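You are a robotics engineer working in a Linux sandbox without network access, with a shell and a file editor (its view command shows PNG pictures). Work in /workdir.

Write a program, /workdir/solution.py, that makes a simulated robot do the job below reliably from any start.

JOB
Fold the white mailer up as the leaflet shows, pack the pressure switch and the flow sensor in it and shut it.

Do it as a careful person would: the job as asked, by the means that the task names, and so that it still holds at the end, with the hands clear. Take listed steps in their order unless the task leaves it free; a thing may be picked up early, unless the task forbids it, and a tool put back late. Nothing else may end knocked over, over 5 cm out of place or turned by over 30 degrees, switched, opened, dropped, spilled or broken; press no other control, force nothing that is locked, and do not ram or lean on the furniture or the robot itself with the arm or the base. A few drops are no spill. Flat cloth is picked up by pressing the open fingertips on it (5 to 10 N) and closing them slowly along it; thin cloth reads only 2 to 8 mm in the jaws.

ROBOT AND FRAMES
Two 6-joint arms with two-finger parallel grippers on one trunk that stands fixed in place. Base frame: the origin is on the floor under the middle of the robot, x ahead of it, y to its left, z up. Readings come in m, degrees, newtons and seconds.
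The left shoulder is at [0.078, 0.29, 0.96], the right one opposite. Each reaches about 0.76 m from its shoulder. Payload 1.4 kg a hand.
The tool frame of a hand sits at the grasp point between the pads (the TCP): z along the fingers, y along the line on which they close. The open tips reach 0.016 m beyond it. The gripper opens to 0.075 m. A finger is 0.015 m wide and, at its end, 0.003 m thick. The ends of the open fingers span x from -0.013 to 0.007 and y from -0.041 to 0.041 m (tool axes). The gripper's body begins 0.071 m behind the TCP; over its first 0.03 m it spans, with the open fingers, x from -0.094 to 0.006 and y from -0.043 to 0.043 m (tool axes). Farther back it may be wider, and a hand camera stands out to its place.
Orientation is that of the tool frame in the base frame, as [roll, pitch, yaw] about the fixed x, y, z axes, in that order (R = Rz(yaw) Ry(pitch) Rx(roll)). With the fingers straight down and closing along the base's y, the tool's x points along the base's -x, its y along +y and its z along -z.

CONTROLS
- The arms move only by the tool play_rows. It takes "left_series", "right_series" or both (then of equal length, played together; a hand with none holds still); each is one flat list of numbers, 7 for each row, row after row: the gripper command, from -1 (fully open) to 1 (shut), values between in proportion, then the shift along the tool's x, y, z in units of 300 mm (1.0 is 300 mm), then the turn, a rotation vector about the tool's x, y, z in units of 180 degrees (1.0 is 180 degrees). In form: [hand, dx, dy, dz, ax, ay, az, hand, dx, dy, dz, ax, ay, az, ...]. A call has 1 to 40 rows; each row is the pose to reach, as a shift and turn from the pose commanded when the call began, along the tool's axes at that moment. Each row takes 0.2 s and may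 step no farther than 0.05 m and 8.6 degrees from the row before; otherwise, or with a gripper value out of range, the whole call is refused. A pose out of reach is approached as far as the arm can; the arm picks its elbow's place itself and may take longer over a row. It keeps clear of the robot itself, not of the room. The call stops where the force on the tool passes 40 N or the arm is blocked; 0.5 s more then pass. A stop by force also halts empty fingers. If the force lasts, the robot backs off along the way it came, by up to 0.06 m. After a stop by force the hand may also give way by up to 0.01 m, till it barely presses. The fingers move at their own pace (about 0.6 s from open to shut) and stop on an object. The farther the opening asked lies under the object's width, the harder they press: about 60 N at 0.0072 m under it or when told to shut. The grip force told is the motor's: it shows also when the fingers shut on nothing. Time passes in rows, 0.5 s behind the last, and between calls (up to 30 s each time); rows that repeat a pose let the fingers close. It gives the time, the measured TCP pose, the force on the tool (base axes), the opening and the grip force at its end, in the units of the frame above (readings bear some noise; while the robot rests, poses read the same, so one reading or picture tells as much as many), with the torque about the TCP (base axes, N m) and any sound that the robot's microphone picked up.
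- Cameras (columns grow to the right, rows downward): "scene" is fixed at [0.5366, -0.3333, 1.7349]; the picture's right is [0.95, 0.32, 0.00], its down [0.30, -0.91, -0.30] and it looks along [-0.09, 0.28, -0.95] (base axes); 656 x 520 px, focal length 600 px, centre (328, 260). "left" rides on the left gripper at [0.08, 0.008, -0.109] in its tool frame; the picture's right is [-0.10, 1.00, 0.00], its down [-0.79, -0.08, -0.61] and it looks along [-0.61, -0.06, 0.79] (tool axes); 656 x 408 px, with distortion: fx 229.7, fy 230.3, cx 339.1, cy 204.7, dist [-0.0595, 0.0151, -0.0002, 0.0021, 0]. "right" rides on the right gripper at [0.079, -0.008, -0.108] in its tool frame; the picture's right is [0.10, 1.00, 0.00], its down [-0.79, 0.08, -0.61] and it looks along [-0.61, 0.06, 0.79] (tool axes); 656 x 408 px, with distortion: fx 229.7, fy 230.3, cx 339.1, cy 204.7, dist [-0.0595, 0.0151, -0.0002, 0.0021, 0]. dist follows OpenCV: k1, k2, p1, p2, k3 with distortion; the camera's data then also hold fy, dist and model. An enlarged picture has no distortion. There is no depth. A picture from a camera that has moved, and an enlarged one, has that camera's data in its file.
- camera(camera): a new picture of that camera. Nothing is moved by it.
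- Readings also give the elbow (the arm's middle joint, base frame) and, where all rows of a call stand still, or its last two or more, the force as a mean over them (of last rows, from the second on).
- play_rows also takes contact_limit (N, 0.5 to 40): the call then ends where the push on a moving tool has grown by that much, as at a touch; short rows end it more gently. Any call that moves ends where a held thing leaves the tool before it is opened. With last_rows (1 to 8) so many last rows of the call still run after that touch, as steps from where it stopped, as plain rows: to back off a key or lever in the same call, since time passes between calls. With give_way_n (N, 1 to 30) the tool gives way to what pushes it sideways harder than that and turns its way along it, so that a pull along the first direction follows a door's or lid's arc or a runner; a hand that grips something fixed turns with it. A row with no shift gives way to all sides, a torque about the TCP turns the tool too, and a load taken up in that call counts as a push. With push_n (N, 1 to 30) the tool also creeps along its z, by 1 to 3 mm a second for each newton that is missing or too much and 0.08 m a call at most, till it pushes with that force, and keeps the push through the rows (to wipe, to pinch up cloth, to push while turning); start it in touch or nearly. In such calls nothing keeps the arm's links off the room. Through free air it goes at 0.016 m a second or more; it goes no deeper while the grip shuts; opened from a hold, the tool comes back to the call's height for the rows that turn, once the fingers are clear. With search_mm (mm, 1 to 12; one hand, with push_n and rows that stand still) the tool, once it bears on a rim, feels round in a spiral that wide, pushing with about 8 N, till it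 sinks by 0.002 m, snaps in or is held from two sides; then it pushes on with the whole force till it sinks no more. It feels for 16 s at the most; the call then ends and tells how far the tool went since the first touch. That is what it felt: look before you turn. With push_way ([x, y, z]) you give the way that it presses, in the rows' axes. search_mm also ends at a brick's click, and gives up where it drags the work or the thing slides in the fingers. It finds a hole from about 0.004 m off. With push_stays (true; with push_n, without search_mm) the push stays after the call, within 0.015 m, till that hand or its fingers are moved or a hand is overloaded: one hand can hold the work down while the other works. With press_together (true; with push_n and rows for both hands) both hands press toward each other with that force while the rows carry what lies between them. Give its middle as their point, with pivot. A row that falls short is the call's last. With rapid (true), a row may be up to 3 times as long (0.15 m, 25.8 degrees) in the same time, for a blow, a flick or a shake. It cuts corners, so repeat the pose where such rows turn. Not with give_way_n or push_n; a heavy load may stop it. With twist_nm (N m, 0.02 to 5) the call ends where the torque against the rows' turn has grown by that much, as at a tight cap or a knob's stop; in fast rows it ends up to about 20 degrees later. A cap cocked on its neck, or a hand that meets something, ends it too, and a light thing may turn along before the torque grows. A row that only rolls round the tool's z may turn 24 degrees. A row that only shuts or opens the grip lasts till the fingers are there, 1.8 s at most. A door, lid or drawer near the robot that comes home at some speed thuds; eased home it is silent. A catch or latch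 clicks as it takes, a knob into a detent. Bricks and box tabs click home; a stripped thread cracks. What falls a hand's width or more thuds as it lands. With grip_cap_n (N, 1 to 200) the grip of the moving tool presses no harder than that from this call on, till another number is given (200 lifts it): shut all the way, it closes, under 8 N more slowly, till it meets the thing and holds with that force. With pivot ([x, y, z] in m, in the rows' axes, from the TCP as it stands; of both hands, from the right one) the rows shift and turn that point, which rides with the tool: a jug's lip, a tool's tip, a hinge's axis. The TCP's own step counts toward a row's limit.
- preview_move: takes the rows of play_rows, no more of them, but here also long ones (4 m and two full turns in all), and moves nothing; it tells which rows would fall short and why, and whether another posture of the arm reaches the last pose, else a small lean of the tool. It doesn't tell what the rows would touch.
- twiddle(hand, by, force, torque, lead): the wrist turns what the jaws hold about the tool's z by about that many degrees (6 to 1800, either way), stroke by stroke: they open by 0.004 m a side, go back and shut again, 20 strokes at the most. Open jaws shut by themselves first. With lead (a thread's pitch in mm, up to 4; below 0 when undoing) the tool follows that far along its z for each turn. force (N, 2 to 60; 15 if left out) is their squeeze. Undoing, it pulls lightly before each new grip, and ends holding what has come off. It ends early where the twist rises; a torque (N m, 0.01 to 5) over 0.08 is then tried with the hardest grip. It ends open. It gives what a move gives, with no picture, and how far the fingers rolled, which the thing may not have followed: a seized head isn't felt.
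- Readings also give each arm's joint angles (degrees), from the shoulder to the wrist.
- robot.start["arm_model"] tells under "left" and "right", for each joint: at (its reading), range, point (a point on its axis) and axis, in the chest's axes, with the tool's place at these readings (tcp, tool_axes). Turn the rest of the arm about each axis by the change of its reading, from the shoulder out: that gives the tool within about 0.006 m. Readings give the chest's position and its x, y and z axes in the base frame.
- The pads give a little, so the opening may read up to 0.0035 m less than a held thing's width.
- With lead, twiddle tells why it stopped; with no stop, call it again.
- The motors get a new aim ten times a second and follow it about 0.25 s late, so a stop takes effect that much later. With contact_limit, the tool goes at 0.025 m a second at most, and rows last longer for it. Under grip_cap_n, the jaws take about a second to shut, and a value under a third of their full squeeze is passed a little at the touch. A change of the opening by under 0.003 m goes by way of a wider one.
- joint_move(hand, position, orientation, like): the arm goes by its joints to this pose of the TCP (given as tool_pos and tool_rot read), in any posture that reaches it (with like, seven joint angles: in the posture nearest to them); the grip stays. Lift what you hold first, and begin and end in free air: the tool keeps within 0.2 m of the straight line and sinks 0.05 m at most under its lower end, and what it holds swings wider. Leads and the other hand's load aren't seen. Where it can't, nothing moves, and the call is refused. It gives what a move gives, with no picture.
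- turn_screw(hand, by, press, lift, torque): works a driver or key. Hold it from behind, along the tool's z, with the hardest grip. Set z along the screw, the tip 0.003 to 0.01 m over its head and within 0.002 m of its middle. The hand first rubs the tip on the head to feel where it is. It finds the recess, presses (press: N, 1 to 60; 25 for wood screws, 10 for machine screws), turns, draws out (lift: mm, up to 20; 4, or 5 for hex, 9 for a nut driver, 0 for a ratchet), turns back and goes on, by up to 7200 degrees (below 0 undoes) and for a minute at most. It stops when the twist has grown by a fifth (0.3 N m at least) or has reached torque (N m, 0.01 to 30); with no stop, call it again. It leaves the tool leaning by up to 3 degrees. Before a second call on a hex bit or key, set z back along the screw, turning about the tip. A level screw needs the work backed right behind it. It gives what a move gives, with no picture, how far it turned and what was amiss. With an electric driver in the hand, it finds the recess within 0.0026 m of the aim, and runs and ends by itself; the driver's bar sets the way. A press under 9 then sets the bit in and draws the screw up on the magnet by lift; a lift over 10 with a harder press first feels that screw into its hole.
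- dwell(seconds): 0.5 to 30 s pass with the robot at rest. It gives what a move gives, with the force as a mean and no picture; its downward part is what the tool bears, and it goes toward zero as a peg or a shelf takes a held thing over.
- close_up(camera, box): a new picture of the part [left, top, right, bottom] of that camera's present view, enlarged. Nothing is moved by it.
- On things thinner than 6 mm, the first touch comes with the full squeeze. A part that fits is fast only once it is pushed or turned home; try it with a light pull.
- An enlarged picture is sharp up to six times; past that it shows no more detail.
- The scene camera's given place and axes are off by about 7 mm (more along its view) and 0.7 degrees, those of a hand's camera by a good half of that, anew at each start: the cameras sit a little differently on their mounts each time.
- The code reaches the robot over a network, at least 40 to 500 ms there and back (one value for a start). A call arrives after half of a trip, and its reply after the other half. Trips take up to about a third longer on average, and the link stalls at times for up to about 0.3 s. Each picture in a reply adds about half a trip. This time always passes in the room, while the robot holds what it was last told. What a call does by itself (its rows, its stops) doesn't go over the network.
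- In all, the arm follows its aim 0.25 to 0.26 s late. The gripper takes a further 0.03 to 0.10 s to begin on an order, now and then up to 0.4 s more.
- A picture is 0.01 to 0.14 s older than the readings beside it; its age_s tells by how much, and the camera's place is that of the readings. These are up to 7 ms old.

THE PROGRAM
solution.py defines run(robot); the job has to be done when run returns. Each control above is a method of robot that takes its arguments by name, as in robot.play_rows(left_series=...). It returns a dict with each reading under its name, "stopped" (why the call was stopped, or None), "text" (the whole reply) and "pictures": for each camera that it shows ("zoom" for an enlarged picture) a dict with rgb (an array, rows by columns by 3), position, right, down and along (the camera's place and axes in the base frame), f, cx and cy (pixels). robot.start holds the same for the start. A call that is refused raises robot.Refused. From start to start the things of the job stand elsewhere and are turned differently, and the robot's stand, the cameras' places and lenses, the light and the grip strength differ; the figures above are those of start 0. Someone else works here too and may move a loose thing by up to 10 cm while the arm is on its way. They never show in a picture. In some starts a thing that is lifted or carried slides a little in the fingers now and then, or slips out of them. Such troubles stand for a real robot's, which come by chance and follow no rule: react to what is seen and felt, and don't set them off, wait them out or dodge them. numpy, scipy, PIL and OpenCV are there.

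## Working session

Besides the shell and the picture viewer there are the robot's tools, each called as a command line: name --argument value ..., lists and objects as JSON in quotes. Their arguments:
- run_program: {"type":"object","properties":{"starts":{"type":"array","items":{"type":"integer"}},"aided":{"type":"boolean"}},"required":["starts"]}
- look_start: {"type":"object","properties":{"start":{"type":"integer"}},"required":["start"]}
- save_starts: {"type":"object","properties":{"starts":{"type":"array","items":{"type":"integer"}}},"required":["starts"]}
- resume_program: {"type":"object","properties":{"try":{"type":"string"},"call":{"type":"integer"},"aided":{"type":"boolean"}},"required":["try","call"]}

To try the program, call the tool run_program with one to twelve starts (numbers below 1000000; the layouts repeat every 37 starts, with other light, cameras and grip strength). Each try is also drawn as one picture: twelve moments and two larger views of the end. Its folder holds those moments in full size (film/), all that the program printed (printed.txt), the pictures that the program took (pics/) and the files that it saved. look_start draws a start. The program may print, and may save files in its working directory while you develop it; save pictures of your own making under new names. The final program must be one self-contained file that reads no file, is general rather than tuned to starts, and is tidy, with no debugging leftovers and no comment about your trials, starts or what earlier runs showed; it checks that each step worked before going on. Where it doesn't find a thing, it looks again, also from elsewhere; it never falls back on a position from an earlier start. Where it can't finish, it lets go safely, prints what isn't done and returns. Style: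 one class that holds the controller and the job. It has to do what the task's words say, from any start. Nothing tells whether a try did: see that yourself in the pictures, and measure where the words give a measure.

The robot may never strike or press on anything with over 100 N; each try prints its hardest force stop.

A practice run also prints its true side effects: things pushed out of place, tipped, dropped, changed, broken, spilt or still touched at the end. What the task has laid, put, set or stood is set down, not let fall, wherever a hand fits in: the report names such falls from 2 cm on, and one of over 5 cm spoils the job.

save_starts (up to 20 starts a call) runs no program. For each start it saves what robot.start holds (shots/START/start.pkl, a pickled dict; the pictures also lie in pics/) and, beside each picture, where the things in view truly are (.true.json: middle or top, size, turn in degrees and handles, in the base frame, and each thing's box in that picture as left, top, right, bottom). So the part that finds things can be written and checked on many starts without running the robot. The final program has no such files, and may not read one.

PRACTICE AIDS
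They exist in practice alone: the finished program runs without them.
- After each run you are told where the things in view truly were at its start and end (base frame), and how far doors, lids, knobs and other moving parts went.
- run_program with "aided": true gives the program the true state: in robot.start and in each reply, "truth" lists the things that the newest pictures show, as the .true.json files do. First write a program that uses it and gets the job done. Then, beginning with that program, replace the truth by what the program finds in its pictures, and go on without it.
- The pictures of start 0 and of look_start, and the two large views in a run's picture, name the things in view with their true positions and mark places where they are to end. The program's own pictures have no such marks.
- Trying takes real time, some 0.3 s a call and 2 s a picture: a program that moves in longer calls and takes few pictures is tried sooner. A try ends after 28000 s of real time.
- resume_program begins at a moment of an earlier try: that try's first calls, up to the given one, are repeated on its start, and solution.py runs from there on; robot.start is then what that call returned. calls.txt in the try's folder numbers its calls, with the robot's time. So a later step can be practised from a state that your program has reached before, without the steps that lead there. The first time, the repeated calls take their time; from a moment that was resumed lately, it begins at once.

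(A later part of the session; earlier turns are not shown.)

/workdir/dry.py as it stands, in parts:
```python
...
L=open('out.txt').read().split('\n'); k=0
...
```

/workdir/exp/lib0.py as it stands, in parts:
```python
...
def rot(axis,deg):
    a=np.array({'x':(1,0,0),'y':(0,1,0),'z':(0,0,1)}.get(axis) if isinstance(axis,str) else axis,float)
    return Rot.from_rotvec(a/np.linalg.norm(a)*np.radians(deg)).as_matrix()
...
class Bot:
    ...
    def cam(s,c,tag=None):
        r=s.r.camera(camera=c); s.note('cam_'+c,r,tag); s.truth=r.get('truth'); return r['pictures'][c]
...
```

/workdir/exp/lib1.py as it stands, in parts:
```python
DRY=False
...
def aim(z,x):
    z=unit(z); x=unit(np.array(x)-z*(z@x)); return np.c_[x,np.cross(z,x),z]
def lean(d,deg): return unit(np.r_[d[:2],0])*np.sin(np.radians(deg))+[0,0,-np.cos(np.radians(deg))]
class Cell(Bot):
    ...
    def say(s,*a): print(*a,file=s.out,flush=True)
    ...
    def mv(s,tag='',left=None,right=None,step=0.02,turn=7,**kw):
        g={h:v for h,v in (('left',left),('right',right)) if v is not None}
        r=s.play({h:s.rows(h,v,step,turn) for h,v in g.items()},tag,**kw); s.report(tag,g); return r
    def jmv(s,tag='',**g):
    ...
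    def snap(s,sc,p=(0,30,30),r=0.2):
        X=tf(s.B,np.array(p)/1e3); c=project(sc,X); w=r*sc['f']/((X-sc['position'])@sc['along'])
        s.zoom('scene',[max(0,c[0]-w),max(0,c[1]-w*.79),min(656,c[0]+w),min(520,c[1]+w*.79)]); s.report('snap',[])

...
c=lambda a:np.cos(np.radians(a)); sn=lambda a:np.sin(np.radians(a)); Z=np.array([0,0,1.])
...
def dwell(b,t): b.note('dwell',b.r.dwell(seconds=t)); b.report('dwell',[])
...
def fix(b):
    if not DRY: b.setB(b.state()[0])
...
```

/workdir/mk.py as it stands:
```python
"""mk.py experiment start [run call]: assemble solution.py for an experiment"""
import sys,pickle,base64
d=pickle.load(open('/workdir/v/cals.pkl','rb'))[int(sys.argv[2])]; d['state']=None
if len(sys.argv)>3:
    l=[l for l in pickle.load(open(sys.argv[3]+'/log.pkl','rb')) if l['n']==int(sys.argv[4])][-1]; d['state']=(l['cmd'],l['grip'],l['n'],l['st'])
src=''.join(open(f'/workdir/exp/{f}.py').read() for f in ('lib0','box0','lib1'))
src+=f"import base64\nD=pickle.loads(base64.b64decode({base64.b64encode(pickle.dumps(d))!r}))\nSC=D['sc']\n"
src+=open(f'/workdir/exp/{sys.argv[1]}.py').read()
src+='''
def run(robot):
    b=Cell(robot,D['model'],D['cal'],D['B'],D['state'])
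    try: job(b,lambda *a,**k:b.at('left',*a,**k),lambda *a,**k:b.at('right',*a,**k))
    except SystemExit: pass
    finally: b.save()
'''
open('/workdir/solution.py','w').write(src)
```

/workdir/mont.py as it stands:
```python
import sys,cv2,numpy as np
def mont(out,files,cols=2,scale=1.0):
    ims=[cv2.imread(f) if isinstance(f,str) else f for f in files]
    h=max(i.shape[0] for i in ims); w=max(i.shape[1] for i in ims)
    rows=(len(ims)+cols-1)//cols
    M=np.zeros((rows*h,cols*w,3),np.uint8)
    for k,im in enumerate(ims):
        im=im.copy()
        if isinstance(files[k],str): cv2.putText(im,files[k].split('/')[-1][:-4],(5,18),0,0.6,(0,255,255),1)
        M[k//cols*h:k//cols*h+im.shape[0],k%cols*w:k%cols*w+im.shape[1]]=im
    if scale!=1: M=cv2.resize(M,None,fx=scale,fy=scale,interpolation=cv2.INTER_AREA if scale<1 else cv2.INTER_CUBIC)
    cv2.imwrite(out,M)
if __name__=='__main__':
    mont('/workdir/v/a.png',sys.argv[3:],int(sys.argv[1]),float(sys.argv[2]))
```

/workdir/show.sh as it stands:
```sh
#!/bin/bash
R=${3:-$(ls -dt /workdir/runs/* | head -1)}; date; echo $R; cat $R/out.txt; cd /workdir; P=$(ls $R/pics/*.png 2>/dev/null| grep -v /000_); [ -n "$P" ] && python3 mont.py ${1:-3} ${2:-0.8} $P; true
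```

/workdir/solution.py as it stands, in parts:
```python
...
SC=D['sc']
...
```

resume_program --try "030_start14" --call 32 --aided true

```text
start 14: the program ran to its end; ended at 67 s after 12 calls; force stops 0; side effects: none; picture: runs/031_start14/film.png
truly, at the start (base frame, m): white mailer middle [0.365, 0.002, 0.741], turned -73.0 degrees; pressure switch middle [0.685, -0.111, 0.754], turned -123.0 degrees; white mailer inside top [0.369, 0.003, 0.743], turned -73.0 degrees; flow sensor middle [0.755, -0.166, 0.754], turned -133.0 degrees; white mailer left front ear middle [0.26, 0.076, 0.741], turned to -0.0 degrees (shut 90.0, open 0.0); white mailer left outer wall middle [0.332, 0.108, 0.741], turned to -0.0 degrees (shut 90.0, open 0.0); white mailer left wall top middle [0.323, 0.137, 0.741], turned to -0.0 degrees (shut 90.0, open 0.0); white mailer left inner wall middle [0.314, 0.166, 0.741], turned to -0.0 degrees (shut 90.0, open 0.0); white mailer front wall middle [0.29, -0.022, 0.741], turned to 0.0 degrees (shut 90.0, open 0.0); white mailer left back ear middle [0.408, 0.123, 0.741], turned to 0.0 degrees (shut 90.0, open 0.0); white mailer back wall middle [0.441, 0.025, 0.741], turned to -0.0 degrees (shut 90.0, open 0.0); white mailer right front ear middle [0.322, -0.119, 0.741], turned to -0.0 degrees (shut 90.0, open 0.0); white mailer left lid wing middle [0.487, 0.136, 0.741], turned to 0.0 degrees (shut 90.0, open 0.0); white mailer right outer wall middle [0.398, -0.104, 0.741], turned to -0.0 degrees (shut 90.0, open 0.0); white mailer lid middle [0.514, 0.048, 0.741], turned to -0.0 degrees (shut 90.0, open 0.0); white mailer right back ear middle [0.47, -0.073, 0.741], turned to 0.0 degrees (shut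 90.0, open 0.0)
truly, at the end (base frame, m): white mailer middle [0.383, 0.067, 0.742], turned -40.0 degrees; pressure switch middle [0.685, -0.111, 0.754], turned -123.0 degrees; white mailer inside top [0.385, 0.071, 0.743], turned -40.0 degrees; flow sensor middle [0.755, -0.166, 0.754], turned -133.0 degrees; white mailer front wall middle [0.332, 0.007, 0.742], turned to 1.1 degrees (shut 90.0, open 0.0); white mailer left outer wall middle [0.297, 0.138, 0.742], turned to 0.3 degrees (shut 90.0, open 0.0); white mailer left front ear middle [0.254, 0.073, 0.742], turned to 0.1 degrees (shut 90.0, open 0.0); white mailer back wall middle [0.433, 0.128, 0.742], turned to 0.0 degrees (shut 90.0, open 0.0); white mailer left wall top middle [0.274, 0.158, 0.742], turned to 0.5 degrees (shut 90.0, open 0.0); white mailer left back ear middle [0.354, 0.193, 0.742], turned to 0.1 degrees (shut 90.0, open 0.0); white mailer right front ear middle [0.412, -0.058, 0.742], turned to 0.6 degrees (shut 90.0, open 0.0); white mailer right outer wall middle [0.468, -0.004, 0.742], turned to 0.1 degrees (shut 90.0, open 0.0); white mailer left inner wall middle [0.251, 0.177, 0.742], turned to -0.0 degrees (shut 90.0, open 0.0); white mailer right back ear middle [0.511, 0.062, 0.742], turned to 0.2 degrees (shut 90.0, open 0.0); white mailer right wall top middle [0.492, -0.023, 0.742], turned to 0.0 degrees (shut 90.0, open 0.0); white mailer lid middle [0.483, 0.188, 0.742], turned to -0.0 degrees (shut 90.0, open 0.0)
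truly, parts that move: white mailer left front ear turns from 90 (shut) to 0 (open) degrees: -0 at the start, -0 to 0.1 on the way, 0.1 at the end; white mailer left outer wall turns from 90 (shut) to 0 (open) degrees: -0 at the start, -0 to 0.3 on the way, 0.3 at the end; white mailer left wall top turns from 90 (shut) to 0 (open) degrees: -0 at the start, -0 to 0.6 on the way, 0.5 at the end; white mailer left inner wall turns from 90 (shut) to 0 (open) degrees: -0 at the start, -0 to -0 on the way, -0 at the end; white mailer front wall turns from 90 (shut) to 0 (open) degrees: 0 at the start, 0 to 14.4 on the way, 1.1 at the end; white mailer left back ear turns from 90 (shut) to 0 (open) degrees: 0 at the start, 0 to 0.1 on the way, 0.1 at the end; white mailer back wall turns from 90 (shut) to 0 (open) degrees: -0 at the start, -0 to 0.1 on the way, 0 at the end; white mailer right front ear turns from 90 (shut) to 0 (open) degrees: -0 at the start, -0 to 0.6 on the way, 0.6 at the end
```

```bash
cd /workdir && ./show.sh 2 0.8
```

```text
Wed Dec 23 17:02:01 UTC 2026
/workdir/runs/031_start14
33 close: L c[-35 -46 3] t[-34. -47. 3.2] F[-0.1 0.6 -13.8] o65 box[-6 -4 1] -40 0 |
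35 tilt: L c[-35 -46 3] t[-34. -46.1 3.4] F[-0.2 -0.1 -14.1] o65 | front=7
36 tilt: L c[-35 -46 3] t[-34.2 -45.7 3.6] F[-0.1 -0.3 -14.3] o64 | front=14
37 tilt: L c[-35 -46 3] t[-34.1 -44.8 4. ] F[-0.2 -0.8 -15.2] o63 | front=1
38 tilt: L c[-35 -46 3] t[-34.3 -45.1 3.4] F[-0.2 -0.7 -14.1] o62 |
39 tilt: L c[-35 -46 3] t[-33.9 -44.9 2.9] F[-0.4 -0.9 -13.9] o59 |
41 open: L c[-35 -46 3] t[-33.8 -45.2 3. ] F[-0.4 -0.4 -13.9] o74 box[-5 -4 1] -40 0 |
42 up: L c[-35 -17 53] t[-34.9 -18.1 51.4] F[0.3 2.2 2.5] o75 box[-5 -4 2] -40 0 |
43 dwell: |
```

```bash
cd /workdir && cat > exp/e13.py <<'E'
def job(b,L,R):
    O=lambda a:rot('x',-a)@aim([0,0,-1],[-1,0,0])
    sg=np.sign(O(0)[1,1]); p=np.array([-35,-42,3.])
    G=lambda a,g,dv=0,k=1:(L(p+[0,dv,0],O(a),pt=(0,sg*g/2,16)),g*k)
    b.mv('close',left=[G(-2.4,63,-4)]*3); b.cam('left')
    for a,g in ((4,64),(10,63),(20,62),(35,61),(50,59)):
        b.mv('tilt',left=[G(a,g,-4,0)],turn=3,grip_cap_n=6)
    b.cam('left')
    b.mv('open',left=[G(50,75,-4)],grip_cap_n=200)
    b.mv('up',left=[(L(p),[0,0,0]),L(p+[0,15,15]),L(p+[0,25,50])])
    dwell(b,2); b.cam('left')
E
python3 mk.py e13 14 runs/030_start14 32
```

```text
(no output)
```

resume_program --try "030_start14" --call 32 --aided true

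```text
start 14: the program ran to its end; ended at 68 s after 12 calls; force stops 0; side effects: none; picture: runs/032_start14/film.png
truly, at the start (base frame, m): white mailer middle [0.365, 0.002, 0.741], turned -73.0 degrees; pressure switch middle [0.685, -0.111, 0.754], turned -123.0 degrees; white mailer inside top [0.369, 0.003, 0.743], turned -73.0 degrees; flow sensor middle [0.755, -0.166, 0.754], turned -133.0 degrees; white mailer left front ear middle [0.26, 0.076, 0.741], turned to -0.0 degrees (shut 90.0, open 0.0); white mailer left outer wall middle [0.332, 0.108, 0.741], turned to -0.0 degrees (shut 90.0, open 0.0); white mailer left wall top middle [0.323, 0.137, 0.741], turned to -0.0 degrees (shut 90.0, open 0.0); white mailer left inner wall middle [0.314, 0.166, 0.741], turned to -0.0 degrees (shut 90.0, open 0.0); white mailer front wall middle [0.29, -0.022, 0.741], turned to 0.0 degrees (shut 90.0, open 0.0); white mailer left back ear middle [0.408, 0.123, 0.741], turned to 0.0 degrees (shut 90.0, open 0.0); white mailer back wall middle [0.441, 0.025, 0.741], turned to -0.0 degrees (shut 90.0, open 0.0); white mailer right front ear middle [0.322, -0.119, 0.741], turned to -0.0 degrees (shut 90.0, open 0.0); white mailer left lid wing middle [0.487, 0.136, 0.741], turned to 0.0 degrees (shut 90.0, open 0.0); white mailer right outer wall middle [0.398, -0.104, 0.741], turned to -0.0 degrees (shut 90.0, open 0.0); white mailer lid middle [0.514, 0.048, 0.741], turned to -0.0 degrees (shut 90.0, open 0.0); white mailer right back ear middle [0.47, -0.073, 0.741], turned to 0.0 degrees (shut 90.0, open 0.0)
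truly, at the end (base frame, m): white mailer middle [0.378, 0.063, 0.742], turned -39.0 degrees; pressure switch middle [0.685, -0.111, 0.754], turned -123.0 degrees; white mailer inside top [0.381, 0.066, 0.743], turned -39.0 degrees; flow sensor middle [0.755, -0.166, 0.754], turned -133.0 degrees; white mailer front wall middle [0.328, 0.002, 0.742], turned to 1.1 degrees (shut 90.0, open 0.0); white mailer left outer wall middle [0.292, 0.133, 0.742], turned to 0.1 degrees (shut 90.0, open 0.0); white mailer left front ear middle [0.25, 0.068, 0.742], turned to 0.1 degrees (shut 90.0, open 0.0); white mailer back wall middle [0.428, 0.124, 0.742], turned to -0.0 degrees (shut 90.0, open 0.0); white mailer left wall top middle [0.269, 0.153, 0.742], turned to 0.5 degrees (shut 90.0, open 0.0); white mailer left back ear middle [0.348, 0.188, 0.742], turned to 0.1 degrees (shut 90.0, open 0.0); white mailer right outer wall middle [0.464, -0.008, 0.742], turned to 0.0 degrees (shut 90.0, open 0.0); white mailer right front ear middle [0.408, -0.062, 0.742], turned to 0.6 degrees (shut 90.0, open 0.0); white mailer left inner wall middle [0.245, 0.172, 0.742], turned to -0.0 degrees (shut 90.0, open 0.0); white mailer right back ear middle [0.506, 0.057, 0.742], turned to 0.2 degrees (shut 90.0, open 0.0); white mailer right wall top middle [0.488, -0.028, 0.742], turned to 0.0 degrees (shut 90.0, open 0.0); white mailer lid middle [0.478, 0.183, 0.742], turned to 0.0 degrees (shut 90.0, open 0.0)
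truly, parts that move: white mailer left front ear turns from 90 (shut) to 0 (open) degrees: -0 at the start, -0 to 0.1 on the way, 0.1 at the end; white mailer left outer wall turns from 90 (shut) to 0 (open) degrees: -0 at the start, -0 to 0.3 on the way, 0.1 at the end; white mailer left wall top turns from 90 (shut) to 0 (open) degrees: -0 at the start, -0 to 0.6 on the way, 0.5 at the end; white mailer left inner wall turns from 90 (shut) to 0 (open) degrees: -0 at the start, -0 to -0 on the way, -0 at the end; white mailer front wall turns from 90 (shut) to 0 (open) degrees: 0 at the start, 0 to 14 on the way, 1.1 at the end; white mailer left back ear turns from 90 (shut) to 0 (open) degrees: 0 at the start, 0 to 0.1 on the way, 0.1 at the end; white mailer back wall turns from 90 (shut) to 0 (open) degrees: -0 at the start, -0 to 0.1 on the way, -0 at the end; white mailer right front ear turns from 90 (shut) to 0 (open) degrees: -0 at the start, -0 to 0.6 on the way, 0.6 at the end
```

```bash
cd /workdir && ./show.sh 2 0.8
```

```text
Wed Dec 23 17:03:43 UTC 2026
/workdir/runs/032_start14
33 close: L c[-35 -46 3] t[-34. -47. 3.2] F[-0.1 0.6 -13.8] o65 box[-6 -4 1] -40 0 |
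35 tilt: L c[-35 -46 3] t[-34.1 -45.7 3.5] F[-0.2 -0.2 -14. ] o65 | front=7
36 tilt: L c[-35 -46 3] t[-34.1 -45.7 3.7] F[-0.3 -0.6 -14.4] o64 | front=14
37 tilt: L c[-35 -46 3] t[-32.9 -40.3 -0.9] F[0.1 -1.1 -7.7] o24 box[-6 -13 1] -40 0 | front=1
38 tilt: L c[-35 -46 3] t[-27.1 -33.4 -9.5] F[-0.3 -0.7 -1.1] o0 box[-4 -16 1] -39 0 |
39 tilt: L c[-35 -46 3] t[-27.1 -32.3 -14.6] F[-0.2 0.1 -2.4] o0 box[-5 -14 1] -39 0 |
41 open: L c[-35 -46 3] t[-28.6 -50.2 3.1] F[-1.8 3.6 -11. ] o74 |
42 up: L c[-35 -17 53] t[-35.2 -18.7 51.6] F[-0.1 2.7 3. ] o75 box[-6 -11 2] -39 0 |
43 dwell: |
```

```bash
cd /workdir && cat > exp/e13.py <<'E'
def job(b,L,R):
    O=lambda a,t=0:rot('x',-a)@rot('y',t)@aim([0,0,-1],[-1,0,0])
    sg=np.sign(O(0)[1,1]); p=np.array([-35,-42,3.])
    for cap,t,A,turn in ((4,0,(8,8,8,8,8,12,14,16,20),8),(2,0,(8,14,20,30),8),(6,0,(25,),8),(4,8,(8,14,20,30),8),(4,-8,(8,14,20,30),8)):
        G=lambda a,g,dv=0,k=1:(L(p+[0,dv,0],O(a,t),pt=(0,sg*g/2,16)),g*k)
        b.say('---',cap,t,A)
        b.mv('down',left=[(L(p+4*Z,O(-3,t),pt=(0,sg*36,16)),72),(L(p),[0,0,-13])])
        b.mv('close',left=[G(-3,63,-4)]*3)
        b.mv('cap',left=[G(-3,63,-4,0)]*3,grip_cap_n=cap)
        for a in A:
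            b.mv('tilt',left=[G(a,64,-4,0)],turn=turn,grip_cap_n=cap)
            if b.ang.get('front',0)<5: break
        b.mv('open',left=[G(a,75,-4)],grip_cap_n=200)
        b.mv('up',left=[(L(p),[0,0,0]),L(p+[0,0,15]),L(p+[0,0,20],O(0))]); fix(b)
        if b.ang.get('front',0)>6: break
E
python3 mk.py e13 14 runs/030_start14 32
```

```text
(no output)
```

resume_program --try "030_start14" --call 32 --aided true

```text
start 14: the program ran to its end; ended at 127 s after 36 calls; force stops 0; side effects: none; picture: runs/033_start14/film.png
truly, at the start (base frame, m): white mailer middle [0.365, 0.002, 0.741], turned -73.0 degrees; pressure switch middle [0.685, -0.111, 0.754], turned -123.0 degrees; white mailer inside top [0.369, 0.003, 0.743], turned -73.0 degrees; flow sensor middle [0.755, -0.166, 0.754], turned -133.0 degrees; white mailer left front ear middle [0.26, 0.076, 0.741], turned to -0.0 degrees (shut 90.0, open 0.0); white mailer left outer wall middle [0.332, 0.108, 0.741], turned to -0.0 degrees (shut 90.0, open 0.0); white mailer left wall top middle [0.323, 0.137, 0.741], turned to -0.0 degrees (shut 90.0, open 0.0); white mailer left inner wall middle [0.314, 0.166, 0.741], turned to -0.0 degrees (shut 90.0, open 0.0); white mailer front wall middle [0.29, -0.022, 0.741], turned to 0.0 degrees (shut 90.0, open 0.0); white mailer left back ear middle [0.408, 0.123, 0.741], turned to 0.0 degrees (shut 90.0, open 0.0); white mailer back wall middle [0.441, 0.025, 0.741], turned to -0.0 degrees (shut 90.0, open 0.0); white mailer right front ear middle [0.322, -0.119, 0.741], turned to -0.0 degrees (shut 90.0, open 0.0); white mailer left lid wing middle [0.487, 0.136, 0.741], turned to 0.0 degrees (shut 90.0, open 0.0);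 white mailer right outer wall middle [0.398, -0.104, 0.741], turned to -0.0 degrees (shut 90.0, open 0.0); white mailer lid middle [0.514, 0.048, 0.741], turned to -0.0 degrees (shut 90.0, open 0.0); white mailer right back ear middle [0.47, -0.073, 0.741], turned to 0.0 degrees (shut 90.0, open 0.0)
truly, at the end (base frame, m): white mailer middle [0.376, 0.061, 0.742], turned -40.0 degrees; pressure switch middle [0.685, -0.111, 0.754], turned -123.0 degrees; white mailer inside top [0.378, 0.064, 0.743], turned -40.0 degrees; flow sensor middle [0.755, -0.166, 0.754], turned -133.0 degrees; white mailer front wall middle [0.325, 0.0, 0.742], turned to 0.3 degrees (shut 90.0, open 0.0); white mailer left front ear middle [0.247, 0.067, 0.742], turned to 0.1 degrees (shut 90.0, open 0.0); white mailer left outer wall middle [0.291, 0.132, 0.742], turned to 0.2 degrees (shut 90.0, open 0.0); white mailer left wall top middle [0.267, 0.152, 0.742], turned to 0.5 degrees (shut 90.0, open 0.0); white mailer right front ear middle [0.404, -0.065, 0.742], turned to 0.5 degrees (shut 90.0, open 0.0); white mailer left inner wall middle [0.244, 0.171, 0.742], turned to -0.0 degrees (shut 90.0, open 0.0); white mailer back wall middle [0.427, 0.121, 0.742], turned to -0.0 degrees (shut 90.0, open 0.0); white mailer right outer wall middle [0.46, -0.011, 0.742], turned to 0.2 degrees (shut 90.0, open 0.0); white mailer left back ear middle [0.347, 0.186, 0.742], turned to 0.1 degrees (shut 90.0, open 0.0); white mailer right wall top middle [0.484, -0.031, 0.742], turned to 0.0 degrees (shut 90.0, open 0.0); white mailer right back ear middle [0.504, 0.054, 0.742], turned to 0.3 degrees (shut 90.0, open 0.0); white mailer right inner wall middle [0.507, -0.05, 0.742], turned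 to -0.0 degrees (shut 90.0, open 0.0)
truly, parts that move: white mailer left front ear turns from 90 (shut) to 0 (open) degrees: -0 at the start, -0 to 0.1 on the way, 0.1 at the end; white mailer left outer wall turns from 90 (shut) to 0 (open) degrees: -0 at the start, -0 to 0.5 on the way, 0.2 at the end; white mailer left wall top turns from 90 (shut) to 0 (open) degrees: -0 at the start, -0 to 0.6 on the way, 0.5 at the end; white mailer left inner wall turns from 90 (shut) to 0 (open) degrees: -0 at the start, -0 to -0 on the way, -0 at the end; white mailer front wall turns from 90 (shut) to 0 (open) degrees: 0 at the start, 0 to 11.6 on the way, 0.3 at the end; white mailer left back ear turns from 90 (shut) to 0 (open) degrees: 0 at the start, 0 to 0.1 on the way, 0.1 at the end; white mailer back wall turns from 90 (shut) to 0 (open) degrees: -0 at the start, -0 to 0.1 on the way, -0 at the end; white mailer right front ear turns from 90 (shut) to 0 (open) degrees: -0 at the start, -0 to 0.6 on the way, 0.5 at the end
```

```bash
cd /workdir && ./show.sh 2 0.8
```

```text
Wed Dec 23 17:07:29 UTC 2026
/workdir/runs/033_start14
--- 4 0 (8, 8, 8, 8, 8, 12, 14, 16, 20)
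33 down: L c[-35 -42 3] t[-34.4 -43.9 3.3] F[-0.3 0.9 -13.9] o72 box[-6 -2 1] -40 0 |
34 close: L c[-35 -46 3] t[-34.2 -48.4 3.1] F[-0.2 1.1 -13.8] o65 box[-6 -4 1] -40 0 |
35 cap: L c[-35 -46 3] t[-34.2 -48.4 3.2] F[-0.2 1.1 -14. ] o64 |
36 tilt: L c[-35 -46 3] t[-34.1 -45.6 3.6] F[-0.3 -0.5 -14.2] o64 | front=12
37 tilt: L c[-35 -46 3] t[-34.1 -45.5 3.6] F[-0.3 -0.5 -14.2] o64 |
38 tilt: L c[-35 -46 3] t[-34.1 -45.5 3.6] F[-0.3 -0.5 -14.2] o64 |
39 tilt: L c[-35 -46 3] t[-34.1 -45.5 3.6] F[-0.3 -0.5 -14.2] o64 |
40 tilt: L c[-35 -46 3] t[-34.2 -45.4 3.6] F[-0.3 -0.5 -14.1] o64 |
41 tilt: L c[-35 -46 3] t[-33.8 -42.7 2.4] F[-0.1 -1. -12.2] o50 box[-6 -6 1] -40 0 | front=0
42 open: L c[-35 -46 3] t[-33.8 -48.4 3.9] F[-0.4 0.9 -14.5] o74 box[-5 -7 1] -40 0 |
43 up: L c[-35 -42 23] t[-34.4 -42. 22.9] F[-0.1 0.2 0.2] o75 box[-6 -6 2] -40 0 |
--- 2 0 (8, 14, 20, 30)
44 down: L c[-35 -42 3] t[-34.6 -42.2 3.2] F[-0.2 -0. -13.4] o72 box[0 0 1] -40 0 |
45 close: L c[-35 -46 3] t[-34.5 -46.5 3.3] F[-0.2 0.7 -13.3] o63 box[1 -1 1] -40 0 |
46 cap: L c[-35 -46 3] t[-34.4 -46.5 3.3] F[-0.2 0.7 -13.4] o63 |
47 tilt: L c[-35 -46 3] t[-34.7 -39.5 2.5] F[0.2 -2.2 -11.9] o44 box[0 -4 1] -40 0 |
48 open: L c[-35 -46 3] t[-34.5 -47.4 3.2] F[-0. 0.7 -13.5] o75 |
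49 up: L c[-35 -42 23] t[-34.3 -42.1 22.7] F[-0. 0.3 0.5] o75 box[0 -3 2] -40 0 |
--- 6 0 (25,)
50 down: L c[-35 -42 3] t[-33.8 -41.3 3.2] F[-0.2 -0.6 -13.6] o72 box[0 0 1] -40 0 |
51 close: L c[-35 -46 3] t[-34.1 -46.9 3.2] F[-0.2 0.8 -13.6] o63 box[0 -1 1] -40 0 |
52 cap: L c[-35 -46 3] t[-33.5 -48.5 3.3] F[-0.2 1. -14.5] o56 box[0 0 1] -40 0 |
53 tilt: L c[-35 -46 3] t[-33.4 -43.2 -0.3] F[0.1 0.3 -8.6] o39 box[1 -2 2] -40 0 |
54 open: L c[-35 -46 3] t[-33.4 -52.5 3.7] F[-0.3 2.8 -12.1] o74 |
55 up: L c[-35 -42 23] t[-34.8 -42.3 23.3] F[-0.2 0.3 -0.4] o75 box[-1 -1 2] -40 0 |
--- 4 8 (8, 14, 20, 30)
56 down: L c[-35 -42 3] t[-32.9 -41.3 3.5] F[-0.5 -0.3 -14. ] o72 box[0 0 1] -40 0 |
57 close: L c[-35 -46 3] t[-32.4 -46.5 3.4] F[-0.6 0.8 -14.3] o63 box[1 -1 1] -40 0 |
58 cap: L c[-35 -46 3] t[-32.9 -47.3 3.6] F[-0.8 1.1 -14.5] o58 |
59 tilt: L c[-35 -46 3] t[-32.6 -44.9 3.4] F[-0.7 -0.4 -14.3] o58 | front=10
60 tilt: L c[-35 -46 3] t[-32.1 -40.9 1.5] F[-0.2 -1.2 -12. ] o38 box[1 -3 1] -40 0 | front=0
61 open: L c[-35 -46 3] t[-32.3 -51.1 3.7] F[-0.7 1.9 -14.6] o74 box[0 -4 1] -40 0 |
62 up: L c[-35 -42 23] t[-36.1 -41.3 21.6] F[0.4 -0.2 3.1] o75 box[1 -2 2] -40 0 |
--- 4 -8 (8, 14, 20, 30)
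63 down: L c[-35 -42 3] t[-36. -41.2 3.3] F[0. -0.3 -13.2] o72 box[0 0 1] -40 0 |
64 close: L c[-35 -46 3] t[-37.2 -46.8 3.9] F[0.5 1.3 -15.1] o63 box[0 -1 1] -40 0 |
65 cap: L c[-35 -46 3] t[-36.9 -47.8 3.9] F[0.6 1.3 -15.9] o58 box[0 0 1] -40 0 |
66 tilt: L c[-35 -46 3] t[-36.8 -38.6 2.7] F[0. -2.3 -11.9] o29 box[0 -4 1] -40 0 |
67 open: L c[-35 -46 3] t[-36.6 -52.3 4.1] F[0.5 2.2 -15.9] o74 |
68 up: L c[-35 -42 23] t[-34.7 -41.5 23.6] F[-0.4 0.3 -0.6] o75 box[0 -1 2] -40 0 |
```

```bash
cd /workdir && cat > exp/e13.py <<'E'
def job(b,L,R):
    O=lambda a,t=0:rot('x',-a)@rot('y',t)@aim([0,0,-1],[-1,0,0])
    OR=lambda l:aim(lean([-.4,1],l),[-1,-.4,0]); OL=lambda l:aim(lean([1,0],l),[0,-1,0])
    sg=np.sign(O(0)[1,1]); p=np.array([-35,-42,3.])
    G=lambda a,g,dv=0,k=1:(L(p+[0,dv,0],O(a),pt=(0,sg*g/2,16)),g*k)
    b.mv('close',left=[G(-3,63,-4)]*3)
    b.mv('cap',left=[G(-3,63,-4,0)]*3+[G(6,64,-4,0)],grip_cap_n=6,turn=3)
    b.jmv('over',right=(R([60,-125,50],OR(50),pt=(0,0,16)),0))
    b.mv('down',right=[R([60,-122,4.5])])
    b.mv('in',right=[R([56,-100,4.5])],step=.005); b.cam('right')
    b.mv('open',left=[G(6,75,-4)],grip_cap_n=200)
    b.mv('up',left=[(L(p),[0,0,0]),L(p+[0,0,15]),(L([-50,20,25],OL(30),pt=(0,0,16)),0)]); fix(b)
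    b.mv('hold',left=[L([-50,20,6]),(L([-50,20,3.5]),[0,0,-16])])
    P=lambda a,r=45,o=3.5:R([55,-51.5-r*c(a)-o*sn(a),1.5+r*sn(a)-o*c(a)],OR(min(50,155-a)))
    for a in (15,25,35,50,65,80,95,110,125,140): b.mv('fold',right=P(a))
    b.cam('right'); dwell(b,5)
    for a in (125,110,95,80,65): b.mv('fold',right=P(a))
    b.snap(SC)
E
python3 mk.py e13 14 runs/030_start14 32; python3 dry.py 14
```

```text
35 over {'arms': (28, 'body-tip')}
36 down {'arms': (36, 'body-web')}
37 in {'arms': (30, 'body-body')}
39 open {'arms': (24, 'body-body')}
40 up {'arms': (27, 'body-body')}
time 34 calls 25
```

resume_program --try "030_start14" --call 32 --aided true

```text
start 14: the program ran to its end; ended at 93 s after 27 calls; force stops 0; side effects: mailer is still touched; picture: runs/034_start14/film.png
truly, at the start (base frame, m): white mailer middle [0.365, 0.002, 0.741], turned -73.0 degrees; pressure switch middle [0.685, -0.111, 0.754], turned -123.0 degrees; white mailer inside top [0.369, 0.003, 0.743], turned -73.0 degrees; flow sensor middle [0.755, -0.166, 0.754], turned -133.0 degrees; white mailer left front ear middle [0.26, 0.076, 0.741], turned to -0.0 degrees (shut 90.0, open 0.0); white mailer left outer wall middle [0.332, 0.108, 0.741], turned to -0.0 degrees (shut 90.0, open 0.0); white mailer left wall top middle [0.323, 0.137, 0.741], turned to -0.0 degrees (shut 90.0, open 0.0); white mailer left inner wall middle [0.314, 0.166, 0.741], turned to -0.0 degrees (shut 90.0, open 0.0); white mailer front wall middle [0.29, -0.022, 0.741], turned to 0.0 degrees (shut 90.0, open 0.0); white mailer left back ear middle [0.408, 0.123, 0.741], turned to 0.0 degrees (shut 90.0, open 0.0); white mailer back wall middle [0.441, 0.025, 0.741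], turned to -0.0 degrees (shut 90.0, open 0.0); white mailer right front ear middle [0.322, -0.119, 0.741], turned to -0.0 degrees (shut 90.0, open 0.0); white mailer left lid wing middle [0.487, 0.136, 0.741], turned to 0.0 degrees (shut 90.0, open 0.0); white mailer right outer wall middle [0.398, -0.104, 0.741], turned to -0.0 degrees (shut 90.0, open 0.0); white mailer lid middle [0.514, 0.048, 0.741], turned to -0.0 degrees (shut 90.0, open 0.0); white mailer right back ear middle [0.47, -0.073, 0.741], turned to 0.0 degrees (shut 90.0, open 0.0)
truly, at the end (base frame, m): white mailer middle [0.4, 0.085, 0.741], turned -27.0 degrees; pressure switch middle [0.685, -0.111, 0.754], turned -123.0 degrees; white mailer inside top [0.402, 0.089, 0.743], turned -27.0 degrees; flow sensor middle [0.755, -0.166, 0.754], turned -133.0 degrees; white mailer left outer wall middle [0.301, 0.136, 0.742], turned to 0.3 degrees (shut 90.0, open 0.0); white mailer front wall middle [0.368, 0.025, 0.763], turned to 52.7 degrees (shut 90.0, open 0.0); white mailer left back ear middle [0.345, 0.201, 0.742], turned to 0.3 degrees (shut 90.0, open 0.0); white mailer back wall middle [0.436, 0.155, 0.742], turned to 0.0 degrees (shut 90.0, open 0.0); white mailer right front ear middle [0.46, -0.022, 0.762], turned to 0.6 degrees (shut 90.0, open 0.0); white mailer left wall top middle [0.274, 0.15, 0.742], turned to 0.5 degrees (shut 90.0, open 0.0); white mailer left front ear middle [0.278, 0.072, 0.762], turned to 0.1 degrees (shut 90.0, open 0.0); white mailer left inner wall middle [0.247, 0.164, 0.742], turned to -0.0 degrees (shut 90.0, open 0.0); white mailer left lid wing middle [0.39, 0.267, 0.742], turned to 0.4 degrees (shut 90.0, open 0.0); white mailer right outer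 wall middle [0.498, 0.034, 0.742], turned to 0.2 degrees (shut 90.0, open 0.0); white mailer lid middle [0.472, 0.224, 0.742], turned to -0.0 degrees (shut 90.0, open 0.0); white mailer right wall top middle [0.526, 0.02, 0.742], turned to 0.0 degrees (shut 90.0, open 0.0)
truly, parts that move: white mailer left front ear turns from 90 (shut) to 0 (open) degrees: -0 at the start, -0 to 0.1 on the way, 0.1 at the end; white mailer left outer wall turns from 90 (shut) to 0 (open) degrees: -0 at the start, -0 to 0.4 on the way, 0.3 at the end; white mailer left wall top turns from 90 (shut) to 0 (open) degrees: -0 at the start, -0 to 0.6 on the way, 0.5 at the end; white mailer left inner wall turns from 90 (shut) to 0 (open) degrees: -0 at the start, -0 to -0 on the way, -0 at the end; white mailer front wall turns from 90 (shut) to 0 (open) degrees: 0 at the start, 0 to 93.1 on the way, 52.7 at the end; white mailer left back ear turns from 90 (shut) to 0 (open) degrees: 0 at the start, 0 to 0.3 on the way, 0.3 at the end; white mailer back wall turns from 90 (shut) to 0 (open) degrees: -0 at the start, -0 to 0.3 on the way, 0 at the end; white mailer right front ear turns from 90 (shut) to 0 (open) degrees: -0 at the start, -0 to 0.6 on the way, 0.6 at the end
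```

```bash
cd /workdir && ./show.sh 3 0.8
```

```text
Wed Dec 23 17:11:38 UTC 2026
/workdir/runs/034_start14
33 close: L c[-35 -46 3] t[-34.5 -48.5 3.1] F[-0.1 1.1 -13.8] o65 box[-6 -4 1] -40 0 |
34 cap: L c[-35 -46 3] t[-34.1 -45.6 3.4] F[-0.3 -0.5 -13.8] o64 | front=9
35 over: R c[60 -125 50] t[61. -125.5 49.8] F[-1.9 2.3 -1.5] o0 |
36 down: R c[60 -122 4] t[59.6 -123.2 4. ] F[-0.9 0.9 -0.7] o0 |
37 in: R c[56 -100 4] t[55.5 -106.7 1.4] F[-5.3 9.8 -6.1] o0 box[-7 -2 1] -39 0 |
39 open: L c[-35 -46 3] t[-34.6 -45.5 3.3] F[-0.1 0. -13.7] o75 box[-7 -1 1] -39 0 | front=7
40 up: L c[-50 20 25] t[-51.6 18.9 24.1] F[-0.3 0.6 0.6] o0 box[-8 2 3] -38 1 | front=2
41 hold: L c[-50 20 3] t[-54.5 18.1 2. ] F[2.8 -0.7 -19.7] o0 box[-1 -1 1] -38 0 | front=5
42 fold: R c[55 -96 10] t[57.2 -107.7 1.9] F[-8.3 15.3 -8.8] o0 box[0 0 1] -38 0 |
43 fold: R c[55 -94 17] t[58.2 -107.6 4.1] F[-5.7 10.1 -1.5] o0 |
44 fold: R c[55 -90 24] t[58.4 -106.6 7.2] F[-4.3 7.4 2.1] o0 | front=9
45 fold: R c[55 -83 34] t[61.8 -100.9 13.3] F[-5.9 8.1 2.9] o0 box[1 2 1] -37 0 | front=15
46 fold: R c[55 -74 41] t[66.2 -92.1 18.5] F[-8.3 10.2 1.9] o0 box[3 6 1] -34 0 | front=21
47 fold: R c[55 -63 45] t[70.8 -80. 23.3] F[-11. 12.7 -0.4] o0 box[4 12 1] -31 0 | front=27
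48 fold: R c[55 -51 47] t[68.8 -62.5 31.1] F[-9.7 10.5 -1. ] o0 box[4 17 1] -28 0 | front=42
49 fold: R c[55 -39 45] t[59.4 -47.1 38. ] F[-4.2 5.2 -1.8] o0 | front=63
50 fold: R c[55 -29 40] t[56. -36.1 38. ] F[-1.8 3.7 -3. ] o0 | front=78
51 fold: R c[55 -19 33] t[54.7 -27. 33.8] F[-1.1 2.1 -3.5] o0 box[5 18 1] -28 0 | front=93
53 dwell: box[5 18 1] -27 0 |
54 fold: R c[55 -29 40] t[55.2 -35.5 34.5] F[0.2 0.6 3.7] o0 | front=79
55 fold: R c[55 -39 45] t[55.8 -44.6 38.7] F[-0.1 0.2 3. ] o0 | front=68
56 fold: R c[55 -51 47] t[55.5 -53.9 41.8] F[0.7 -1.1 2.6] o0 | front=60
57 fold: R c[55 -63 45] t[54.6 -64.4 42.1] F[1.4 -2. 2.3] o0 | front=53
58 fold: R c[55 -74 41] t[55.7 -74.4 38.5] F[0.9 -1.1 1.7] o0 |
59 snap: |
```

```bash
cd /workdir && for r in 012 013 014 015 016 017 018 019; do echo == $r; grep -E "outer_r|fear_r|bear_r" runs/${r}_start14/out.txt | cut -c1-150 | head -14; done
```

```text
== 012
== 013
== 014
== 015
== 016
== 017
== 018
39 fold: R c[109 -20 40] t[113.1 -20.9 34.6] F[-1.2 0.5 1.8] o0 | outer_r=48
40 rel: R c[160 -20 8] t[158.7 -19.7 8.9] F[0.8 -0.4 0.4] o0 | outer_r=21
41 fold: R c[87 -20 47] t[91. -21. 42.8] F[-1.6 0.3 1.5] o0 | outer_r=78
42 rel: R c[160 -20 8] t[160.2 -18.6 10.3] F[-2. -0.6 -2.6] o0 | outer_r=36
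43 fold: R c[71 -20 46] t[74.1 -20.2 42.5] F[-1.5 0.9 1. ] o0 | outer_r=100
44 rel: R c[160 -20 8] t[159.1 -18.6 9.3] F[0.1 -1. -0.3] o0 | outer_r=48
45 fold: R c[57 -20 39] t[57.7 -19.9 38.8] F[0.1 -0.2 0.1] o0 | outer_r=124
46 rel: R c[160 -20 8] t[159.9 -20.5 6.9] F[1.1 0.1 2. ] o0 | outer_r=62
47 fold: R c[46 -20 28] t[48.1 -20.3 30. ] F[-1.5 0. -4.2] o0 | outer_r=140
48 rel: R c[160 -20 8] t[159.5 -21.2 6.9] F[0.6 0.3 2.5] o0 | outer_r=73
49 short: R c[85 -20 16] t[85. -20.2 14.9] F[0.3 0.2 2. ] o0 | outer_r=92
50 short: R c[80 -20 16] t[81.1 -19.7 15.8] F[-0.7 -0. 0. ] o0 | outer_r=95
51 short: R c[75 -20 16] t[79.7 -19.8 15.9] F[-2.1 -0.3 -1.3] o0 | outer_r=99
52 rel: R c[140 -20 16] t[139.4 -20.6 14.3] F[0.7 0.3 3.4] o0 | outer_r=73
== 019
55 fold: R c[43 -20 28] t[46.6 -21.1 30.6] F[-2.3 -0.1 -5.4] o0 box[-3 0 1] -72 0 | outer_r=140
56 fold: R c[39 -20 21] t[45.7 -21.5 29.1] F[-2.7 -0.9 -13.2] o0 | outer_r=142
59 rel: R c[115 -20 32] t[114.3 -20.3 32.8] F[-0.4 -0.3 -0.3] o0 box[-2 -1 1] -72 0 | outer_r=82
```

View /workdir/v/a.png

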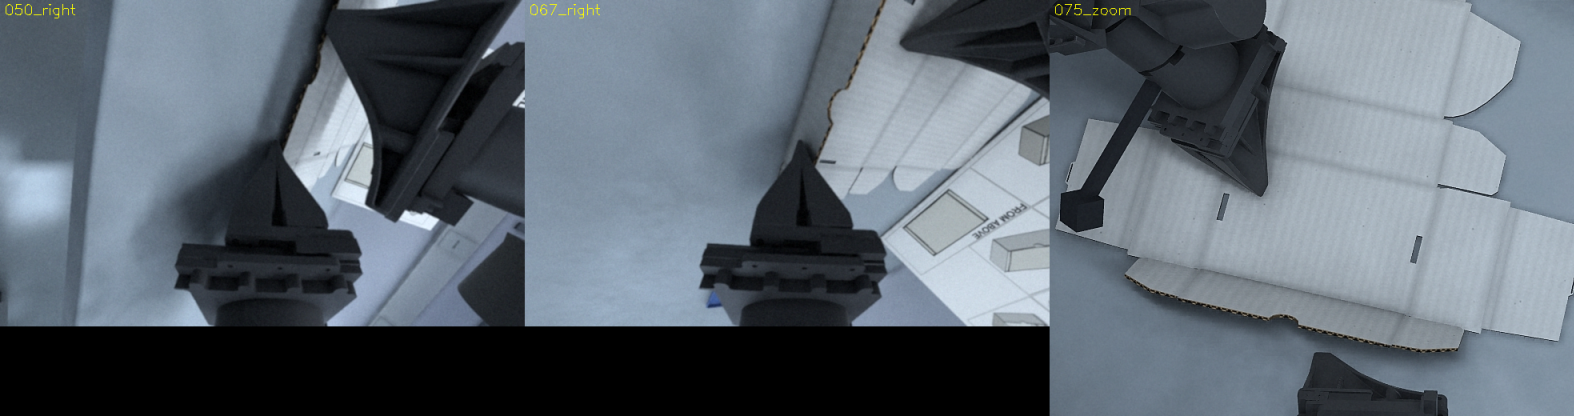

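```bash
cd /workdir && cat > exp/e13.py <<'E'
def job(b,L,R):
    O=lambda a,t=0:rot('x',-a)@rot('y',t)@aim([0,0,-1],[-1,0,0])
    sg=np.sign(O(0)[1,1]); p=np.array([-35,-44,3.])
    G=lambda a,g,k=None,N=22:(L(p,O(a),pt=(0,sg*(g/2+2),16)),g if k is None else k,[0,0,-N])
    b.mv('close',left=[G(-3,63,N=13)]*3+[G(-3,63)])
    for a in (10,20,32,45): b.mv('tilt',left=[G(a,64-a/15,0)],grip_cap_n=12,turn=5)
    b.mv('back',left=[G(35,62,0)],grip_cap_n=12)
    b.mv('open',left=[G(35,75,N=12),G(5,75,N=12)],grip_cap_n=200)
    b.mv('close',left=[G(5,58,0,18)],grip_cap_n=10)
    for a in (15,25,35,45,50,50):
        g=58 if DRY else b.last['left_opening']*1e3
        b.mv('tilt',left=[G(a,g-3,0,18)],grip_cap_n=10)
    b.cam('left'); dwell(b,5)
    b.mv('open',left=[G(50,70,N=5)],grip_cap_n=200)
    b.mv('up',left=[G(50,70,N=0),L(p+[0,30,40])])
    b.snap(SC)
E
python3 mk.py e13 14 runs/030_start14 32; python3 dry.py 14
```

```text
time 22 calls 18
```

resume_program --try "030_start14" --call 32 --aided true

```text
start 14: the program ran to its end; ended at 68 s after 11 calls; force stops 0; side effects: none; picture: runs/035_start14/film.png
truly, at the start (base frame, m): white mailer middle [0.365, 0.002, 0.741], turned -73.0 degrees; pressure switch middle [0.685, -0.111, 0.754], turned -123.0 degrees; white mailer inside top [0.369, 0.003, 0.743], turned -73.0 degrees; flow sensor middle [0.755, -0.166, 0.754], turned -133.0 degrees; white mailer left front ear middle [0.26, 0.076, 0.741], turned to -0.0 degrees (shut 90.0, open 0.0); white mailer left outer wall middle [0.332, 0.108, 0.741], turned to -0.0 degrees (shut 90.0, open 0.0); white mailer left wall top middle [0.323, 0.137, 0.741], turned to -0.0 degrees (shut 90.0, open 0.0); white mailer left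 inner wall middle [0.314, 0.166, 0.741], turned to -0.0 degrees (shut 90.0, open 0.0); white mailer front wall middle [0.29, -0.022, 0.741], turned to 0.0 degrees (shut 90.0, open 0.0); white mailer left back ear middle [0.408, 0.123, 0.741], turned to 0.0 degrees (shut 90.0, open 0.0); white mailer back wall middle [0.441, 0.025, 0.741], turned to -0.0 degrees (shut 90.0, open 0.0); white mailer right front ear middle [0.322, -0.119, 0.741], turned to -0.0 degrees (shut 90.0, open 0.0); white mailer left lid wing middle [0.487, 0.136, 0.741], turned to 0.0 degrees (shut 90.0, open 0.0); white mailer right outer wall middle [0.398, -0.104, 0.741], turned to -0.0 degrees (shut 90.0, open 0.0); white mailer lid middle [0.514, 0.048, 0.741], turned to -0.0 degrees (shut 90.0, open 0.0); white mailer right back ear middle [0.47, -0.073, 0.741], turned to 0.0 degrees (shut 90.0, open 0.0)
truly, at the end (base frame, m): white mailer middle [0.384, 0.067, 0.742], turned -40.0 degrees; pressure switch middle [0.685, -0.111, 0.754], turned -123.0 degrees; white mailer inside top [0.387, 0.071, 0.743], turned -40.0 degrees; flow sensor middle [0.755, -0.166, 0.754], turned -133.0 degrees; white mailer front wall middle [0.335, 0.007, 0.748], turned to 13.1 degrees (shut 90.0, open 0.0); white mailer left front ear middle [0.256, 0.073, 0.747], turned to 0.1 degrees (shut 90.0, open 0.0); white mailer left outer wall middle [0.299, 0.138, 0.742], turned to 0.9 degrees (shut 90.0, open 0.0); white mailer left wall top middle [0.275, 0.158, 0.742], turned to 0.4 degrees (shut 90.0, open 0.0); white mailer right front ear middle [0.414, -0.057, 0.748], turned to 0.6 degrees (shut 90.0, open 0.0); white mailer back wall middle [0.435, 0.128, 0.742], turned to -0.0 degrees (shut 90.0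, open 0.0); white mailer right outer wall middle [0.47, -0.003, 0.742], turned to 0.1 degrees (shut 90.0, open 0.0); white mailer left inner wall middle [0.252, 0.177, 0.743], turned to -0.0 degrees (shut 90.0, open 0.0); white mailer left back ear middle [0.355, 0.192, 0.742], turned to 0.1 degrees (shut 90.0, open 0.0); white mailer right wall top middle [0.494, -0.023, 0.742], turned to -0.0 degrees (shut 90.0, open 0.0); white mailer right back ear middle [0.513, 0.062, 0.742], turned to 0.3 degrees (shut 90.0, open 0.0); white mailer right inner wall middle [0.517, -0.042, 0.742], turned to -0.0 degrees (shut 90.0, open 0.0)
truly, parts that move: white mailer left front ear turns from 90 (shut) to 0 (open) degrees: -0 at the start, -0 to 0.1 on the way, 0.1 at the end; white mailer left outer wall turns from 90 (shut) to 0 (open) degrees: -0 at the start, -0 to 0.9 on the way, 0.9 at the end; white mailer left wall top turns from 90 (shut) to 0 (open) degrees: -0 at the start, -0 to 0.6 on the way, 0.4 at the end; white mailer left inner wall turns from 90 (shut) to 0 (open) degrees: -0 at the start, -0 to -0 on the way, -0 at the end; white mailer front wall turns from 90 (shut) to 0 (open) degrees: 0 at the start, 0 to 30.5 on the way, 13.1 at the end; white mailer left back ear turns from 90 (shut) to 0 (open) degrees: 0 at the start, 0 to 0.1 on the way, 0.1 at the end; white mailer back wall turns from 90 (shut) to 0 (open) degrees: -0 at the start, -0 to 0.1 on the way, -0 at the end; white mailer right front ear turns from 90 (shut) to 0 (open) degrees: -0 at the start, -0 to 0.6 on the way, 0.6 at the end
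STOPPED 43 stopped in row 2 (left hand): the held thing left the tool; the commanded pose is now the measured one
```

```bash
cd /workdir && ./show.sh 3 0.8
```

```text
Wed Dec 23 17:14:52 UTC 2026
/workdir/runs/035_start14
33 close: L c[-35 -44 3] t[-34.6 -47. 2.2] F[0.1 0.9 -21.5] o65 box[-6 -4 1] -40 0 |
34 tilt: L c[-35 -44 3] t[-34.4 -43.8 2.3] F[-0.1 -0.2 -20.9] o64 | front=14
35 tilt: L c[-35 -44 3] t[-34.3 -42.4 2.1] F[0. -0.6 -21. ] o63 | front=26
36 tilt: L c[-35 -44 3] t[-33.1 -37.7 -3.5] F[0.3 0.4 -15. ] o38 | front=13
37 tilt: L c[-35 -44 3] t[-31.3 -31.7 -12.1] F[0.6 1.3 -10.6] o16 box[-5 -6 1] -40 0 |
38 back: L c[-35 -44 3] t[-29.9 -27.8 -11.8] F[0.6 -0.2 -8. ] o1 box[-4 -7 1] -39 0 |
39 open: L c[-35 -44 3] t[-32.3 -50.9 3.3] F[-0.5 2.4 -13.6] o74 |
40 close: L c[-35 -44 3] t[-32.2 -52. 2.8] F[-0.4 2.2 -18.6] o59 box[-5 -8 1] -39 0 |
41 tilt: L c[-35 -44 3] t[-32. -53.3 2.3] F[-0.5 3.2 -15.2] o52 box[-4 -5 1] -40 0 | front=20
42 tilt: L c[-35 -44 3] t[-31.9 -55.4 3.2] F[-0.3 4.9 -13.8] o52 | front=30
43 tilt: L c[-35 -44 3] t[-33.3 -55.3 4.4] F[0. 0. 0.] o39 box[-4 -4 2] -40 0 | front=13 STOP
```

```bash
cd /workdir && cat > exp/e13.py <<'E'
def job(b,L,R):
    O=lambda a,t=0:rot('x',-a)@rot('y',t)@aim([0,0,-1],[-1,0,0])
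    sg=np.sign(O(0)[1,1]); p=np.array([-35,-44,3.])
    G=lambda a,g,k=None,N=22:(L(p,O(a),pt=(0,sg*(g/2+2),16)),g if k is None else k,[0,0,-N])
    b.mv('close',left=[G(-3,63,N=13)]*3+[G(-3,63)])
    b.mv('tilt',left=[G(19,63,0)],grip_cap_n=14,turn=5); dwell(b,3)
    b.mv('open',left=[G(19,75,N=8)],grip_cap_n=200)
    b.mv('up',left=[G(19,75,N=0),L(p+[0,0,35])]); fix(b)
    def P(a,r,o=0,sl=25,hinge=a0 if 0 else None):
        w=np.array([0,-c(a),sn(a)]); n=np.array([0,sn(a),c(a)])
        return L(np.array([-30,-51.5,1.5])+r*w+o*n,aim(-w*c(sl)+[sn(sl),0,0],[-1,0,0]),pt=(0,0,16))
    Rm=b.B[:3,:3].T@P(30,50)[:3,:3]; lo=(0,-np.sign(Rm[2,1])*9,16)
    b.mv('round',left=[(L([-30,-120,40],Rm,pt=lo),18),L([-30,-116,5.5])]); b.cam('left')
    b.mv('in',left=[L([-30,-96,5.5])],step=.006); b.cam('left')
    b.mv('lift',left=[P(30,43,7)])
    b.mv('pinch',left=[(P(30,43),0)]*3); b.cam('left')
    for a in (45,60,80,100,120,135,145): b.mv('fold',left=[(P(a,43),[0,0,-4])])
    b.cam('left'); dwell(b,5)
    b.mv('back',left=[(P(a,43),[0,0,-2]) for a in (130,115,100,88)])
    b.mv('open',left=[(P(88,43),30,[0,0,0]),P(88,90)])
    b.snap(SC)
E
python3 mk.py e13 14 runs/030_start14 32; python3 dry.py 14
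```

```text
38 round {'lbeam': (-18, 'cam')}
42 lift {'lbeam': (-18, 'cam')}
43 pinch {'lbeam': (-18, 'cam')}
45 fold {'lbeam': (-18, 'cam')}
46 fold {'lbeam': (-4, 'cam')}
47 fold {'lbeam': (17, 'cam')}
time 33 calls 20
```

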